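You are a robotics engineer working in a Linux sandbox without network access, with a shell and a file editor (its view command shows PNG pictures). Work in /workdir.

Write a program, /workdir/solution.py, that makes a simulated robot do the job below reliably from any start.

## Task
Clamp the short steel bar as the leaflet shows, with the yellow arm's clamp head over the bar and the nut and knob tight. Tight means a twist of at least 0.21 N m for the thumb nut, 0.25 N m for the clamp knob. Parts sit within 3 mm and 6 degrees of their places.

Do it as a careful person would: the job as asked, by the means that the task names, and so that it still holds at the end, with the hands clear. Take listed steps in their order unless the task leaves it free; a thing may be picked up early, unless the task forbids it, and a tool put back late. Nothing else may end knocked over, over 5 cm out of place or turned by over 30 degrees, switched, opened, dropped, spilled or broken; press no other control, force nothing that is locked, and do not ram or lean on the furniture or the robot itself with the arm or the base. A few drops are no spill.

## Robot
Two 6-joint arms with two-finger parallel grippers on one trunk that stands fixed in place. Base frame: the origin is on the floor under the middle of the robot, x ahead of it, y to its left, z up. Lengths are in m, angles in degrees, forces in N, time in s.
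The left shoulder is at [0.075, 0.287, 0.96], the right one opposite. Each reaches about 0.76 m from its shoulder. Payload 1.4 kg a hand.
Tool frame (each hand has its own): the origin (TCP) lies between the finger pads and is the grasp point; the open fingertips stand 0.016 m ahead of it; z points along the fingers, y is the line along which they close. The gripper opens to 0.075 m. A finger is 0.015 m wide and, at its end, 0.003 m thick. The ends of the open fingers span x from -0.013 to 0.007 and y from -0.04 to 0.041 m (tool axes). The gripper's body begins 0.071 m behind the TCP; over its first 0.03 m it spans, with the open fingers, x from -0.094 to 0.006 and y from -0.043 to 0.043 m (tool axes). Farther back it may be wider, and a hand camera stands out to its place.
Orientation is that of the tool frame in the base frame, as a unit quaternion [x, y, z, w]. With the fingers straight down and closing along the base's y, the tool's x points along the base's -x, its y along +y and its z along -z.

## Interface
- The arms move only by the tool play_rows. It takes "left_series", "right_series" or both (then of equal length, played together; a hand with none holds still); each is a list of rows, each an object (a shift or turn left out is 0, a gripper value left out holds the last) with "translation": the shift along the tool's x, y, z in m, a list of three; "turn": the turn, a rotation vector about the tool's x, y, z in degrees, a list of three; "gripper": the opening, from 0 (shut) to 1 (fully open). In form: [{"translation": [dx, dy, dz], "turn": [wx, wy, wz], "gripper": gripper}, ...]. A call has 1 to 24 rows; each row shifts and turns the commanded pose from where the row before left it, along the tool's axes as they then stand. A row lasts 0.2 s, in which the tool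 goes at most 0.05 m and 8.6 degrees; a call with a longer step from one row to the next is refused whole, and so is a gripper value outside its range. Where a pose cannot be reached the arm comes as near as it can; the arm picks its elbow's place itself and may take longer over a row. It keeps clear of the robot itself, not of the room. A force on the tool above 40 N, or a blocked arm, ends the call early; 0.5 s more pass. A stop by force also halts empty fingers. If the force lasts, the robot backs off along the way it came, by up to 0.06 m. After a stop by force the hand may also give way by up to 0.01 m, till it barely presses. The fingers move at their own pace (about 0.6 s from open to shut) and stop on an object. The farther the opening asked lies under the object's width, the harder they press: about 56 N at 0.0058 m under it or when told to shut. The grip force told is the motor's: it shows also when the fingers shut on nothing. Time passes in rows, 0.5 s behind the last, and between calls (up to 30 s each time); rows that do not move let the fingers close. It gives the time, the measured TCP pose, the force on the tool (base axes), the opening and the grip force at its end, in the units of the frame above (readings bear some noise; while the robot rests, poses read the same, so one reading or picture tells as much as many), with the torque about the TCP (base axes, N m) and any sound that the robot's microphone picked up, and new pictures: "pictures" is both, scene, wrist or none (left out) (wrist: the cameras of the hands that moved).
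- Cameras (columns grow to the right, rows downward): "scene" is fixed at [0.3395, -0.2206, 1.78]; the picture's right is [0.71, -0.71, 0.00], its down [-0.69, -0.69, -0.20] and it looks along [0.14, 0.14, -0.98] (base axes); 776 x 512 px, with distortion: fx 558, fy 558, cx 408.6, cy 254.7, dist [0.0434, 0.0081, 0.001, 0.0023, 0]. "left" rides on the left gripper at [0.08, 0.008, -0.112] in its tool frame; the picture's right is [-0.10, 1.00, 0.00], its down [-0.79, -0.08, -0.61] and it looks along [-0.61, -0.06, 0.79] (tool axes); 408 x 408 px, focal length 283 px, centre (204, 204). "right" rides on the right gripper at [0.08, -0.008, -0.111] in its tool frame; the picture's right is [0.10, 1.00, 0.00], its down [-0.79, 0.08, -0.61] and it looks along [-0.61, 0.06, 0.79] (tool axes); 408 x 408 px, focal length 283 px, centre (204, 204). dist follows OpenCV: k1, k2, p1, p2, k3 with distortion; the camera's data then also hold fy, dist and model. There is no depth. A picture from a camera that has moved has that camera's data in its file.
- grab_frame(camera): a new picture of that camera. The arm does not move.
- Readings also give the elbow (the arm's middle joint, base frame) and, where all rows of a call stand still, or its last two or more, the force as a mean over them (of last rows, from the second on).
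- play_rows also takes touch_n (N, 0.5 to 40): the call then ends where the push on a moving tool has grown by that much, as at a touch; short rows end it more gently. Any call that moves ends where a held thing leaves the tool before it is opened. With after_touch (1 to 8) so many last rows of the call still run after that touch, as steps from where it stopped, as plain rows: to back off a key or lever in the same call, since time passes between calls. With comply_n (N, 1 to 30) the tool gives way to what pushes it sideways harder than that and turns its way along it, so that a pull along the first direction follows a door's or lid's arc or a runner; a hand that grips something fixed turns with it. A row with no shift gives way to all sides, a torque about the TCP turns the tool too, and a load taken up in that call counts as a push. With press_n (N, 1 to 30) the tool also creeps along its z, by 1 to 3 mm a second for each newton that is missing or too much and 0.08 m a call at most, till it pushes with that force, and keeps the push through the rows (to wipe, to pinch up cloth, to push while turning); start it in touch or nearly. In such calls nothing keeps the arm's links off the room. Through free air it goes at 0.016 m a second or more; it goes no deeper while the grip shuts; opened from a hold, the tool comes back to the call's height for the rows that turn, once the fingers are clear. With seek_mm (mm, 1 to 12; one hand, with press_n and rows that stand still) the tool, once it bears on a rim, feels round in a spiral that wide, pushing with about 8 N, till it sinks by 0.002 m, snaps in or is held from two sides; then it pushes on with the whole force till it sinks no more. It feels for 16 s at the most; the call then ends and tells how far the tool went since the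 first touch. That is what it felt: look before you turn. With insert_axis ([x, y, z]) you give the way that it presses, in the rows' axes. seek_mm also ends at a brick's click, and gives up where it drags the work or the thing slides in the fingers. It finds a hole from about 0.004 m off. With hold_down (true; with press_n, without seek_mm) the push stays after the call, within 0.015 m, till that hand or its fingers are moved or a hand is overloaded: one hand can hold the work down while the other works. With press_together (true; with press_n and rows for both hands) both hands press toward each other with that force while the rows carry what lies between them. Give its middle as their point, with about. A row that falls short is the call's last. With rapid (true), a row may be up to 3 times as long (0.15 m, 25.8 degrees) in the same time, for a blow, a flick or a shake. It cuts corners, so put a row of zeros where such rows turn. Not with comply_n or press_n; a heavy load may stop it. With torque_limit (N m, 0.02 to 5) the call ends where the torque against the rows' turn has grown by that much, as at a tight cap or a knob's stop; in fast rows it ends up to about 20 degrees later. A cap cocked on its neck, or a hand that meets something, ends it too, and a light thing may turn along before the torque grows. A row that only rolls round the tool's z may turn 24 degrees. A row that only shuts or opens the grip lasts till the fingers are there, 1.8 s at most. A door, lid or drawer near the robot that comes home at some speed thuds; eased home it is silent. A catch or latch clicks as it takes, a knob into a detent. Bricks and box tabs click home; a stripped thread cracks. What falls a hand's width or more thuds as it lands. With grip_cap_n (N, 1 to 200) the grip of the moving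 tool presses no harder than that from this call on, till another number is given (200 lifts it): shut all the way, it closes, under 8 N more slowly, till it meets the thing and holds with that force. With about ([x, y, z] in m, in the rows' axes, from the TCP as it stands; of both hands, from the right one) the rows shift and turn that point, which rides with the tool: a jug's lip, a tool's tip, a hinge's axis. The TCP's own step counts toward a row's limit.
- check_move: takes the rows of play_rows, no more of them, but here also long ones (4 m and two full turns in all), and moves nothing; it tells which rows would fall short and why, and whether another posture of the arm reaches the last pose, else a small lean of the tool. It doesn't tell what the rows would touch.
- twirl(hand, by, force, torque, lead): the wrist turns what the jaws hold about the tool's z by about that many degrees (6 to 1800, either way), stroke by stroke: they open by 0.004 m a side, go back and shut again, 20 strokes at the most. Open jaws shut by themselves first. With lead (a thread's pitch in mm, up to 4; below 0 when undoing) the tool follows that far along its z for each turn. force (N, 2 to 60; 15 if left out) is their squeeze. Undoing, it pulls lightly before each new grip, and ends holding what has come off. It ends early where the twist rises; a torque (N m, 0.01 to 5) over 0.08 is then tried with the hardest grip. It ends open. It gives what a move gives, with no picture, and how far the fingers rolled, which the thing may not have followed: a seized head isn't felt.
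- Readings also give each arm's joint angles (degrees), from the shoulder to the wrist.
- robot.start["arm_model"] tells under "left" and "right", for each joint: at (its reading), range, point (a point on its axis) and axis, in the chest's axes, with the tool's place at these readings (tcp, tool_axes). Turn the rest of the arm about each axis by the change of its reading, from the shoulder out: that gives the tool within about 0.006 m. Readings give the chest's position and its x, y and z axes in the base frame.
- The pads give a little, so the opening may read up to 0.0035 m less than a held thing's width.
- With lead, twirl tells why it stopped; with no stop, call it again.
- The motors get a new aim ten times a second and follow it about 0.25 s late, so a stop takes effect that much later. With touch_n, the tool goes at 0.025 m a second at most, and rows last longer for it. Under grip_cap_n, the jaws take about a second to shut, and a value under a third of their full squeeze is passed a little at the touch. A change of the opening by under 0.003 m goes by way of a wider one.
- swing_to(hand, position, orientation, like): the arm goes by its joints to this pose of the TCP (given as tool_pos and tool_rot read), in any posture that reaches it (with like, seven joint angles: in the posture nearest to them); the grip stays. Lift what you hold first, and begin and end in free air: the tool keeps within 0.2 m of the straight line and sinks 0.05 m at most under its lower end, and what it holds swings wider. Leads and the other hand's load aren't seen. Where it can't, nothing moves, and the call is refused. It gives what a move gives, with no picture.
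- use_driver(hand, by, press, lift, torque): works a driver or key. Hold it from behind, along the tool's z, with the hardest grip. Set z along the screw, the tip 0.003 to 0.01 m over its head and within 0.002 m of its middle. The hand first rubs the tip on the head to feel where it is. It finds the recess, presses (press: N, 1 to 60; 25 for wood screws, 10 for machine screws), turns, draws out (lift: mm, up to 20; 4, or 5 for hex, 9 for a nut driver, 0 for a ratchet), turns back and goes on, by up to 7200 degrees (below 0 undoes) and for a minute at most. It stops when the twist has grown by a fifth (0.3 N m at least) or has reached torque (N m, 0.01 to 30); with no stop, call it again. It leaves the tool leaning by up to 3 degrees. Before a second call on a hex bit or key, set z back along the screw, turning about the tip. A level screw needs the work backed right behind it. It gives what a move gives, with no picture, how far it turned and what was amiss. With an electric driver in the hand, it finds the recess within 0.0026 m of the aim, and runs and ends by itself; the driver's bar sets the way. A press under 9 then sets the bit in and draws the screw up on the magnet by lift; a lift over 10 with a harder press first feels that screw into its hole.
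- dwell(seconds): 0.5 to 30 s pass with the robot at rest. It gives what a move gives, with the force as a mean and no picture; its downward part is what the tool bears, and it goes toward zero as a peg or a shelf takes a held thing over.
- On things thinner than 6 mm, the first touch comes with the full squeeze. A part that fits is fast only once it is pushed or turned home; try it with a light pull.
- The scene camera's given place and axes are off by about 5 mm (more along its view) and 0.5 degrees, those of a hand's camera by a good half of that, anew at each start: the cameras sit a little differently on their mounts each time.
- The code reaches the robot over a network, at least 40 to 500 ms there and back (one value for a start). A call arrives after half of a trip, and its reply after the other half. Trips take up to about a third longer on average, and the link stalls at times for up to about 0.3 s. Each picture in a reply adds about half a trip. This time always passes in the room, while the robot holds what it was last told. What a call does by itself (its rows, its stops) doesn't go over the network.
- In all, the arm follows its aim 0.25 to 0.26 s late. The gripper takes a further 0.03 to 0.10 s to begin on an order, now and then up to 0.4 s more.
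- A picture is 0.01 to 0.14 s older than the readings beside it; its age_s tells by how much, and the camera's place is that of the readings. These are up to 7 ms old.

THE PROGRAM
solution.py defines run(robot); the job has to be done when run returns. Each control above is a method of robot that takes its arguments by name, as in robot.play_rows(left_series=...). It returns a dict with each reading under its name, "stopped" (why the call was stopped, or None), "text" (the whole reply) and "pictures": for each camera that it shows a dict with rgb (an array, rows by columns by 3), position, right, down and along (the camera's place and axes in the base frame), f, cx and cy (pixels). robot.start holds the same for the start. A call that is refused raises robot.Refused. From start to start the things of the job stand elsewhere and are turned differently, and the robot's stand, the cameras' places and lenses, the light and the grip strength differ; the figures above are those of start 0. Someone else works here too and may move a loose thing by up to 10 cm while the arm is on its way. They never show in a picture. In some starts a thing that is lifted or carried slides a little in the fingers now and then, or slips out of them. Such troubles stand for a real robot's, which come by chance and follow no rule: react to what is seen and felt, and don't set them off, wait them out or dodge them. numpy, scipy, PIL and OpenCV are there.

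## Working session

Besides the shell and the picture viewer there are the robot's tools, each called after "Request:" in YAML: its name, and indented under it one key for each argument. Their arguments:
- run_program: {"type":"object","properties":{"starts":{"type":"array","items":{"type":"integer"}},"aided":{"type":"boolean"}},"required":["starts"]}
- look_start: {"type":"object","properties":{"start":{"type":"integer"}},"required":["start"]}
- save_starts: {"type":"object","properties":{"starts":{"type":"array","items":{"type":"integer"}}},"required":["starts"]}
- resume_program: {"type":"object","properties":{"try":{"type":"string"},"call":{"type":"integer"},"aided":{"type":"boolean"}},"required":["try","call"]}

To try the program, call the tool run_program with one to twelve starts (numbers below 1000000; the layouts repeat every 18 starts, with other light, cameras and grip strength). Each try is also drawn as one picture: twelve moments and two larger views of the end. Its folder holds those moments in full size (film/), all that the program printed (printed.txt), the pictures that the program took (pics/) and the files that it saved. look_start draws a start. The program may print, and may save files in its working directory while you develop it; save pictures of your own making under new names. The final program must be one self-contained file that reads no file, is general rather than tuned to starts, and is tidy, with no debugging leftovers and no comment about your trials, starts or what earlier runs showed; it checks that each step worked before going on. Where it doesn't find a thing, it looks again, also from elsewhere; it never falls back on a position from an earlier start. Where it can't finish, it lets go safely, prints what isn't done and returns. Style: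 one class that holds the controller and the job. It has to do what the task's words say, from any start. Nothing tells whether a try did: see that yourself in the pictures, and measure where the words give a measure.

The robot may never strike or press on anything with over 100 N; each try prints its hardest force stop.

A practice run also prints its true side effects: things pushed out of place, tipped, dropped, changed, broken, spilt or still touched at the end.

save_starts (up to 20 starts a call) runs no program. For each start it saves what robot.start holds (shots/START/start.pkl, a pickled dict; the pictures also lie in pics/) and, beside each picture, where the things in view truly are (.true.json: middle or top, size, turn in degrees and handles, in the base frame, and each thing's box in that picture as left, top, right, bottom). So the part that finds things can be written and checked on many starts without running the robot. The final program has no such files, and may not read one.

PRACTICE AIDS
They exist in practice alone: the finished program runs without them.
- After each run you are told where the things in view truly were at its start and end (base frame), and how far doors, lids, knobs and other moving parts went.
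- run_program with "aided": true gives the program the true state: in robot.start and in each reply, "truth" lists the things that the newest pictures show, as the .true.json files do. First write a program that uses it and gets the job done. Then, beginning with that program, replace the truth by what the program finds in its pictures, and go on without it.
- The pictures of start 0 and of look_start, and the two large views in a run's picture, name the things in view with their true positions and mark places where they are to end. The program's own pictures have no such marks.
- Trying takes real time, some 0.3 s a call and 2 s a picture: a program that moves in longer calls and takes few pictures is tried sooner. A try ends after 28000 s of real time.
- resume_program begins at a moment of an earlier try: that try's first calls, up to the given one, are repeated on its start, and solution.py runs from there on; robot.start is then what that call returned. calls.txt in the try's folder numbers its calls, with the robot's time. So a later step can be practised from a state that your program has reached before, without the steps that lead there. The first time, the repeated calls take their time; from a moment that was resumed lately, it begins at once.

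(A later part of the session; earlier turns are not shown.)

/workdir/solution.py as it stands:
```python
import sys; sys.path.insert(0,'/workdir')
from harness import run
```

```bash
cd /workdir; ./ev 12 | grep -v "^#[0-9]* *{'grip_cap_n': 200} <[-0-9. ]*1[67][0-9]\.[0-9] y" | grep -v relay; grep -h "heard\|leant\|hardest press" runs/048*/replies.txt | sort | uniq -c
```

```text
== /workdir/runs/048_start505
<rake_plan rake(right cost112.0 way[-15. -26.  -0.] <142.0 126.8 37.4 y165 t62>) 2.3s
<rake_plan rake(right cost17.3 way[ -5.2 -29.5  -0. ] <125.9 112.2 38.1 y-169 t59>) 2.0s
#117  {'grip_cap_n': 200} <-303.9 -82.6 74.9 y158 t21> F [ 0.9  0.3 -1.8] w74.5  
CK end call 680 clock 1248.7 cpu 111
== /workdir/runs/048_start507
#526  {'grip_cap_n': 200} <-2.8 -4.3 181.0 y-138 t14> F [ 1.9 -0.4  1.3] w74.5  
CK end call 528 clock 1114.5 cpu 82
== /workdir/runs/048_start508
<rake_plan rake(right cost14.0 way[ 32.5 -56.3  -0. ] <113.0 139.1 38.1 y-126 t59>) 2.7s
<rake_plan rake(right cost14.0 way[-11.3 -64.   -0. ] <128.6 142.9 40.0 y180 t50>) 2.6s
#38   <-320.7 -1.5 75.8 y-47 t26> F [ 0.1 -0.3 -0.2] w0.1 stopped in row 6 (right hand): the held thing left t
#40  {'grip_cap_n': 200} <-320.5 -1.9 75.9 y-47 t26> F [-1.  -3.2 -0.4] w74.6  
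#81  {'grip_cap_n': 200} <-135.6 -72.4 87.5 y-90 t29> F [-0.7 -1.4 -1.1] w74.7  
#174   <-20.8 -69.3 104.2 y-85 t41> F [-1.8 -2.9  0.2] w0.0 stopped in row 14 (right hand): the held thing lef
#176  {'grip_cap_n': 200} <-20.1 -69.0 104.2 y-85 t41> F [-0.1  0.  -0.2] w75.0  
#377  {'grip_cap_n': 200} <-248.6 19.0 95.2 y-90 t23> F [-0.9 -2.6 -1.1] w74.9  
#460   <151.7 -1.5 87.3 y-151 t45> F [-1.9 -1.7  2.9] w0.0 stopped in row 5 (right hand): the held thing left 
#462  {'grip_cap_n': 200} <152.4 -1.2 87.4 y-151 t45> F [1.2 1.6 0.6] w75.0  
CK end call 719 clock 1514.6 cpu 136
== /workdir/runs/048_start512
CK end call 791 clock 1376.4 cpu 103
== /workdir/runs/048_start517
<rake_plan rake(right cost15.7 way[ -0. -65.  -0.] <121.0 139.4 38.7 y-130 t56>) 2.5s
#162  {'grip_cap_n': 200} <-323.2 77.0 74.3 y-179 t1> F [-1.7 -0.1 -2.1] w74.5  
#202  {'grip_cap_n': 200} <-81.2 -69.8 34.5 y-150 t61> F [ 0.7 -0.8 -0.3] w75.2  
CK end call 676 clock 1272.5 cpu 132
== /workdir/runs/048_start519
CK end call 584 clock 1291.8 cpu 90
== /workdir/runs/048_start520
sits False @120 fit(0.68 31) [-0.2  0.4 -0.   0.1  0.2  0.6] true [   0. -109.   53.] y118 t0 err [ 0.  -1.  -
sits False @121 fit(0.67 35) [-2.6  3.2 -0.  -0.2 -0.1  0.2] true [   0. -109.   53.] y118 t0 err [ 0.  -1.  -
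#482  {'grip_cap_n': 200} <-0.7 -4.6 181.8 y-95 t10> F [0.6 0.2 1. ] w74.9  
CK end call 484 clock 1003.2 cpu 83
== /workdir/runs/048_start521
#87  {'grip_cap_n': 200} <-241.0 -109.3 24.5 y-150 t9> F [0.6 0.4 0.1] w75.1  
<pick False 1.8s
<rake_plan rake(right cost17.8 way[-10.3 -28.2  -0. ] <199.7 103.8 36.7 y-43 t65>) 3.1s
CK end call 692 clock 1373.5 cpu 97
== /workdir/runs/048_start523
<rake_plan rake(right cost16.8 way[-22.2 -61.1  -0. ] <138.4 129.7 38.1 y171 t59>) 2.0s
#43   <-288.4 -36.5 80.4 y-92 t7> F [ 1.  -0.5  2. ] w0.0 stopped in row 13 (left hand): the held thing left t
#45  {'grip_cap_n': 200} <-288.8 -36.7 79.8 y-92 t7> F [-1.1  0.2 -0.9] w75.0  
#87   <-58.3 -0.7 102.9 y-78 t35> F [ 0.4 -0.4 -0.6] w0.2 stopped in row 24 (right hand): the held thing left 
#89  {'grip_cap_n': 200} <-58.3 -0.8 102.9 y-78 t35> F [1.  0.9 0.1] w74.7  
CK end call 716 clock 1319.8 cpu 121
== /workdir/runs/048_start526
<rake_plan rake(right cost13.5 way[ 32.5 -56.3  -0. ] <112.6 137.6 38.1 y-126 t59>) 2.8s
<rake_plan rake(right cost13.8 way[-11.3 -64.   -0. ] <128.2 142.5 40.0 y180 t50>) 3.0s
#376  {'grip_cap_n': 200} <212.9 -5.5 119.6 y-120 t36> F [-0.4 -0.7 -1.7] w75.1  
<pick False 1.1s
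<pick False 0.6s
#409   <220.8 -6.9 124.8 y-69 t41> F [-3.6 -0.4 -1.3] w0.1 stopped in row 6 (right hand): the held thing left 
#411  {'grip_cap_n': 200} <219.5 -8.1 120.5 y-69 t41> F [-6.5 -0.2 -1.1] w74.8  
CK end call 658 clock 1292.5 cpu 122
== /workdir/runs/048_start535
<rake_plan rake(right cost15.2 way[-11.3 -64.   -0. ] <124.4 142.3 40.0 y180 t50>) 2.4s
#212   <2.5 -114.3 65.2 y-70 t35> F [-0.7 -0.7 -0.6] w26.5 stopped in row 3 (right hand): the force on the too
CK end call 624 clock 1213.1 cpu 110
== /workdir/runs/048_start539
#84  {'grip_cap_n': 200} <-241.5 -108.4 24.8 y-150 t9> F [ 0.5 -0.5 -0.4] w74.7  
<rake_plan rake(right cost18.5 way[-56.3 -32.5  -0. ] <213.2 92.1 36.7 y-53 t65>) 2.6s
<pick False 1.2s
CK end call 691 clock 1257.4 cpu 115
```

```bash
cd /workdir && ls; ls v | head -50
```

```text
__pycache__
astray.pkl
ba.py
base.py
build
cams.pkl
cfg.py
col.py
crop.py
dev.py
e.py
e1.py
e2.py
e3.py
e4.py
ed.py
ev
fallback.py
fing.pkl
fits.pkl
g.py
guard.pkl
harness.py
held.pkl
hues.pkl
kin.py
lay.py
m
model0.py
mont.py
o
obs.pkl
pics
rect.py
runs
shots
sm
solution.py
src
src_bak1
src_bak2
src_bak3
start0
stub.py
t.py
t10.py
t11.py
t12.py
t13.py
t14.py
t15.py
t16.py
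t17.py
t18.py
t19.py
t2.py
t20.py
t21.py
t22.py
t23.py
t24.py
t25.py
t26.py
t27.py
t28.py
t29.py
t3.py
t30.py
t31.py
t32.py
t33.py
t34.py
t35.py
t36.py
t37.py
t38.py
t39.py
t4.py
t40.py
t41.py
t42.py
t43.py
t44.py
t45.py
t46.py
t47.py
t5.py
t6.py
t7.py
t8.py
t9.py
tq
v
zoom.py
004_start24.png
004_start6.png
a.png
b.png
c.png
left.png
right.png
```

```bash
cd /workdir && for r in 508 526; do D=runs/048_start$r W=170 ./o "^ >rake " 32 | grep -v "^ *fix \|look_at\|spot"; done; D=runs/048_start535 W=170 ./o ">start_thread" 40 | grep -v "^ *fix "
```

```text
runs/048_start508
 >rake clamp knob @4
  >rake_plan clamp knob @4
  <rake_plan rake(right cost14.0 way[ 32.5 -56.3  -0. ] <113.0 139.1 38.1 y-126 t59>) 2.7s
    travel @5 left <-466.9 147.4 286.7 y-111 t9> True
  travel @6 right <113.0 139.1 83.1 y-126 t59> True
    = clamp knob <124.4 125.3 0.0 y-0 t0> up0 sh0.41 cov0.99 ev15 true [123.9 122.4  14. ] y-28 t0 err [ 0.5  2.8 -0.3]
  settle True @7 [ 0.6 -1.2  2. ]
  track clamp knob False @8 0.2s
 <rake None 4.0s
 >search clamp knob @9
   travel @10 right <75.0 13.7 126.0 y-110 t40> True
     = clamp knob <125.4 124.6 0.0 y0 t0> up0 sh0.54 cov0.94 ev14 true [123.9 122.4  14. ] y-28 t0 err [ 1.5  2.2 -0.3]
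 >rake clamp knob @10
  >rake_plan clamp knob @10
  <rake_plan rake(right cost14.0 way[-11.3 -64.   -0. ] <128.6 142.9 40.0 y180 t50>) 2.6s
  travel @11 right <128.6 142.9 85.0 y180 t50> True
    = clamp knob <124.8 123.5 0.0 y0 t0> up0 sh0.48 cov0.84 ev11 true [123.9 122.4  14. ] y-28 t0 err [ 1.   1.1 -0.3]
  settle True @13 [-0.7 -0.   2.4]
    = clamp knob <124.9 123.9 0.0 y0 t0> up0 sh0.47 cov0.94 ev13 true [123.9 122.4  14. ] y-28 t0 err [ 1.   1.5 -0.3]
  settle True @20 [ 0.2 -0.7  0.5]
    = clamp knob <125.4 124.4 0.0 y0 t0> up0 sh0.41 cov0.94 ev10 true [123.9 122.4  14. ] y-28 t0 err [ 1.6  1.9 -0.3]
  settle True @23 [-0.1  0.  -0.9]
 <rake None 3.8s
 >search clamp knob @26
runs/048_start526
 >rake clamp knob @4
  >rake_plan clamp knob @4
  <rake_plan rake(right cost13.5 way[ 32.5 -56.3  -0. ] <112.6 137.6 38.1 y-126 t59>) 2.8s
    travel @5 left <-466.4 146.3 286.4 y-111 t9> True
  travel @6 right <112.6 137.6 83.1 y-126 t59> True
    = clamp knob <124.3 125.2 0.0 y-0 t0> up0 sh0.38 cov0.99 ev14 true [124.6 123.2  14. ] y-28 t0 err [-0.3  2.1 -0.3]
  settle True @7 [ 0.1 -2.2  1.5]
  track clamp knob False @8 0.3s
 <rake None 4.1s
 >search clamp knob @9
   travel @10 right <74.9 13.9 125.9 y-110 t40> True
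     = clamp knob <125.0 124.2 0.0 y0 t0> up0 sh0.48 cov0.96 ev11 true [124.6 123.2  14. ] y-28 t0 err [ 0.5  1.  -0.3]
 >rake clamp knob @10
  >rake_plan clamp knob @10
  <rake_plan rake(right cost13.8 way[-11.3 -64.   -0. ] <128.2 142.5 40.0 y180 t50>) 3.0s
  travel @11 right <128.2 142.5 85.0 y180 t50> True
    = clamp knob <124.0 123.5 0.0 y0 t0> up0 sh0.53 cov0.92 ev16 true [124.6 123.2  14. ] y-28 t0 err [-0.6  0.4 -0.3]
  settle True @14 [-1.  -0.1  1.8]
    = clamp knob <124.9 124.3 0.0 y0 t0> up0 sh0.44 cov0.92 ev12 true [124.6 123.2  14. ] y-28 t0 err [ 0.3  1.1 -0.3]
  settle True @20 [-0.5  0.5  0.2]
    = clamp knob <125.6 124.9 0.0 y0 t0> up0 sh0.41 cov0.95 ev10 true [124.6 123.2  14. ] y-28 t0 err [ 1.   1.7 -0.3]
  settle True @24 [-0.2  0.6  1.1]
 <rake None 4.3s
 >search clamp knob @27
runs/048_start535
  >start_thread right <0.0 -110.0 45.4 y-160 t0> @198
   travel @199 right <2.7 -116.5 94.9 y-70 t35> True
    load <4.0 -111.9 75.0 y-160 t0> inhand [-0.2 -0.   0.   0.3 -1.3  1.2] w26.5 true [   4.4 -113.    83. ] y60 t0 err [-0.4  1.2 -0.5]
   >poise right <0.0 -110.0 49.4 y-160 t0> @199
    settle True @202 [ 0.8 -0.3  0.3]
     load <1.4 -110.7 49.4 y-160 t0> inhand [-0.2 -0.   0.   0.4 -1.3  1.2] w26.5 true [   2.2 -112.3   57. ] y61 t0 err [-0.8  1.6 -0.1]
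    settle True @205 [-0.2 -0.2 -0.2]
   #212 play_rows  <2.5 -114.3 65.2 y-70 t35> F [-0.7 -0.7 -0.6] w26.5 stopped in row 3 (right hand): the force on the tool passed its limit at 40 N (the readings are fro
    #213 swing_to  <2.5 -114.3 65.0 y-70 t35> F [-1.   0.1  0.2] w26.5  
   scrub True 8 steps @213 depth 0.5 [-0.3  2.3  0.2]
    load <1.8 -108.3 44.5 y121 t1> inhand [-0.3  0.  -0.   0.3 -1.3  1.3] w26.5 true [   0.1 -108.8   53. ] y-19 t0 err [ 1.5  0.5 -1. ]
  <start_thread True 3.2s
  #218 play_rows {'grip_cap_n': 200} <-4.6 -112.2 63.5 y-149 t35> F [0.4 0.2 0.5] w44.9  
  >confirm right thumb nut <0.0 -110.0 45.4 y-160 t0> @219
   sits True @219 fit(0.75 49) [ 0.4 -0.3  0.4  0.  -0.4 -0.2] true [   0.1 -108.8   53. ] y-19 t0 err [-0.1 -1.2 -0.1]
  <confirm True 0.6s
 <install None 6.5s
 >stroke_plan thumb nut [40,60,90,120] 0.50 @219
 <stroke_plan stroke(right cost2.4 sweep160 <-1.1 1.9 22.8 y120 t5>) 0.5s
 >turn_till fn thumb nut stroke(right cost2.4 sweep160 <-1.1 1.9 22.8 y120 t5>) 38.30 4000 @219
  >reach right <1.7 -111.4 68.2 y-40 t5> 47 @219
   travel @220 right <1.7 -111.4 113.2 y-40 t5> True
   settle True @221 [ 1.4 -0.8 -0.3]
   settle True @222 [ 1.4 -0.3 -0.4]
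  gauge @223 [   0.  -110.    45.4] -> [   0.  -110.    45.2]  true [   0.1 -108.8   53. ] y-19 t0 err [-0.1 -1.2 -0.3]
  settle True @223 [ 1.2 -1.5 -0.7]
  #224 play_rows {'grip_cap_n': 15} <2.0 -112.2 66.4 y-40 t5> F [-3.7 -1.8  0.3] w25.5  
  #225 play_rows {'torque_limit': 0.2} <-3.6 -109.7 65.4 y161 t5> F [ 4.   1.9 -0.9] w25.5  
  #227 play_rows {'grip_cap_n': 200} <-3.5 -109.2 65.3 y161 t5> F [-0.1  0.3 -0.5] w46.8  
  gauge @228 [   0.  -110.    45.2] -> [   0. -110.   45.]  true [   0.1 -108.8   52. ] y-176 t0 err [-0.1 -1.2  0.5]
  settle True @231 [0.5 0.  0.1]
  #232 play_rows {'grip_cap_n': 15} <1.7 -111.6 68.1 y-40 t5> F [ 0.2 -0.8 -0.4] w27.8  
```

```bash
cd /workdir && ./build && cat > lint.py <<'E'
import ast,re,collections
src=open('/workdir/solution.py').read(); t=ast.parse(src)
loads=collections.Counter(n.id for n in ast.walk(t) if isinstance(n,ast.Name) and isinstance(n.ctx,ast.Load))
attrs=collections.Counter(n.attr for n in ast.walk(t) if isinstance(n,ast.Attribute) and isinstance(n.ctx,ast.Load))
for n in t.body:
    if isinstance(n,(ast.Import,ast.ImportFrom)):
        for a in n.names:
            if not loads[(a.asname or a.name)]: print('import',a.name)
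    if isinstance(n,(ast.FunctionDef,ast.ClassDef)) and not loads[n.name]: print('def',n.name)
    if isinstance(n,ast.Assign):
        for x in ast.walk(n.targets[0]):
            if isinstance(x,ast.Name) and not loads[x.id]: print('const',x.id)
    if isinstance(n,ast.ClassDef):
        for m in n.body:
            if isinstance(m,ast.FunctionDef) and not attrs[m.name] and not m.name.startswith('__'): print('method',m.name)
top={n.name for n in t.body if isinstance(n,(ast.FunctionDef,ast.ClassDef))}
for f in ast.walk(t):
    if isinstance(f,ast.FunctionDef):
        L={n.id for n in ast.walk(f) if isinstance(n,ast.Name) and isinstance(n.ctx,ast.Load)}
        S={n.id for n in ast.walk(f) if isinstance(n,ast.Name) and isinstance(n.ctx,ast.Store)}|{a.arg for a in f.args.args}
        u=S-L-{'_','self'}
        if u: print('unused in',f.name,u)
        if S&top: print('shadows in',f.name,S&top)
    if isinstance(f,ast.Call) and getattr(f.func,'id','')=='Record':
        for k in f.keywords:
            if not attrs[k.arg] and f'"{k.arg}"' not in src: print('field',k.arg,f.lineno)
    if isinstance(f,ast.Attribute) and isinstance(f.ctx,ast.Store) and not attrs[f.attr]: print('attr',f.attr,f.lineno)
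print('no docstring:',[f.name for f in ast.walk(t) if isinstance(f,ast.FunctionDef) and not ast.get_docstring(f)])
for i,l in enumerate(src.split('\n')):
    if len(l)>120: print(i+1,len(l),l)
print(re.findall(r'\n{4,}',src))
E
python3 lint.py
```

```text
import gaussian_filter1d
import least_squares
def run
shadows in spread {'about'}
shadows in restings {'kind'}
shadows in likely_poses {'kind'}
shadows in patches {'kind'}
shadows in guesses {'kind'}
shadows in grasps {'kind'}
shadows in plan {'kind'}
shadows in perches {'kind'}
shadows in rake_plan {'kind'}
field lean 236
field index 377
field colours 377
field columns 873
no docstring: ['shift', 'twisted', 'twist_between', 'heading', 'wrapped', 'lattice', 'box', 'fixture_solids', 'carriage_solids', 'part_kinds', 'project', 'rays_through', 'within', 'sample', 'run', 'merit', '__init__', 'new_hand', 'part', 'other', 'told_tool', 'base', 'shoulder', 'misreading', 'mount', 'camera', 'surroundings', 'view', 'masks', 'find_fixture', 'accept', 'lose', 'over_holder', 'obstacles', 'best_grasp', 'check_grip', 'slide', 'jaws', 'observe', 'bring', 'height', 'set_down', 'let_go', 'fit_in', 'work', 'votes']
247 124     turns = np.array([middle @ turn @ pose(X * flip) @ inv(middle) for flip in (0, 180)[:1 + reversible] for turn in turns])
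251 122                   tools=turns @ np.reshape([g.tool for g in grips], (-1, 1, 4, 4)), middle=middle[:3, 3], size=high - low,
252 128                   coloured=[s for s in solids if s.colour == colour], round=spin is Z, contrast=0.5 if colour == "steel" else 1)
257 126                   for x, z in ((0, 0.5), (22.2, 0.5), (22.2, 29.9), (17.6, 29.9), (0, 12.3))], "blue", 2) for side in (-1, 1)]
258 132     stop = [box((-14, 14), (-32, 32), (0, 26), "orange", 2)] + [disc(4.9, z, "hole", (0, y)) for y in (-16, 16) for z in (0.25, 26)]
272 121                               [((0, 0, 18), 0, 45), ((0, 0, 13), 0, 45), ((14, 0, 18), 90, 25), ((-14, 0, 18), 90, 25)]),
367 121     shades = np.array([COLOURS[k] for k in colours[1:3].ravel()]).reshape(2, -1, 3) * (0.55 + 0.45 * light[1:3, :, None])
385 129     trust = np.where(norm(expected[..., 1:], axis=-1, keepdims=True) > 0.15, np.float32([0.25, 1, 1]), np.float32([1, 0.5, 0.5]))
531 121     """The level pose that lays the red bridge, the yellow arm and the grey plate best on their colours, and how well."""
699 122         return pose(Rotation.from_quat(reply[name + "_tool_rot"]).as_matrix(), 1000 * np.array(reply[name + "_tool_pos"]))
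732 123         return twisted(self.shoulder(hand) @ frames(angles + self.misreading(hand, angles))[-1], self.errors[hand.row + 5])
871 129         clear = cast([(part.kind.solids, seen)], rays)[0] < cast(self.surroundings(hand, (part.kind.solids, part.pose)), rays)[0]
919 128                 if not any(p is not part and p.pose is not None and norm(p.pose[:2, 3] - seat[:2, 3]) < 10 for p in self.parts):
927 122         """Whether a point is on this job's bench, away from what looks like the part: paper, floor, other jobs' parts."""
956 124         """Searches the hand's picture for a part, in its seats and by patches of its colour; gives the fits, best first."""
973 122         """The likeliest ways for a part to lie near a point, each with how well it then covers a patch of the picture."""
1014 122             tools = np.array([pose(Z * yaw, point) @ pose(Y * (180 - lean)) @ pose(at=-distance * ray - hand.mount[:3, 3])
1031 121             fits = filter(None, self.spot(hand, part) or [self.try_pose(hand, part, part.pose, 4, 5, 3)]) if hand else []
1035 137             alike = [[f for f in fits if np.einsum("ij,nij->n", f.where[:3, :3], (found.where @ part.kind.turns)[:, :3, :3]).max() > 2.6]
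1037 129             return sum(same[0].evidence ** 3 / fits[0].evidence ** 2 for same, fits in zip(alike, views) if same), found.evidence
1065 123         return [(BENCH, np.eye(4))] + self.bodies(but) + [(TRUNK, self.base())] + [(HAND, self.tool(other))] * other.parked
1164 123             move.target = shift(z=np.subtract(*(carry(T, kind.corners)[:, 2].min() for T in (move.rest, tilted)))) @ tilted
1175 129             for where in restings(kind, kind.rests if part.astray else kind.rests[:1], np.array([x, y, self.floor((x, y))]), 30):
1181 127                     perches.append(Record(where=where, taking=taking, likes=likes, leaving=leaving + toll + 0.3 * height ** 2))
1230 121         way = np.r_[0, np.cumsum(np.maximum(norm(steps[:, 3:], axis=1) / pace, norm(steps[:, :3], axis=1) / 7.5) + 1e-9)]
1252 122         """Joint angles to a pose, no higher than what is in the way asks for; a load may also go round in front of it."""
1260 130         bow = np.sin(np.linspace(0, np.pi, count)).repeat(len(heights))[:, None, None] * (inv(shoulder) @ (shift(y=-1) - shift()))
1265 130             gaps = np.min([*self.gaps(hand, tools, opening, load=load), off_body(hand.shoulder @ frames(angles)[-1], opening)], 0)
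1271 127         up, down = (self.line(hand, T, shift(z=heights[k] - T[2, 3]) @ T) for T, k in ((start, levels[0]), (tool, levels[-1])))
1275 122         """Takes a hand over all that is in the way to a pose, slowly if it has a load; the other hand makes way first."""
1336 123         """Lowers the tool by sight to a pose in a loose part's frame; False if the part has moved or the way is barred."""
1400 129         slants = np.array([pose(Z * yaw) @ pose(Y * (180 - lean)) @ pose(Z * roll) @ shift(z=-15) for yaw, lean, roll in shapes])
1406 127             ways = list(takewhile(lambda way: self.fits_at(part, shift(*way) @ part.pose, -1.5), -np.outer((0, 30, 65), back)))
1411 145                     costs[able] = np.maximum(costs[able], self.costs(hand, shift(*way) @ tools[able], 0, middle + way, own, (-5, LOW, HOVER), 4))
1639 122         free = self.swing(stroke.hand, part.pose, part.pose @ stroke.tool, stroke.sweep, force=-0.5 * Z, torque_limit=0.2)
[]
```

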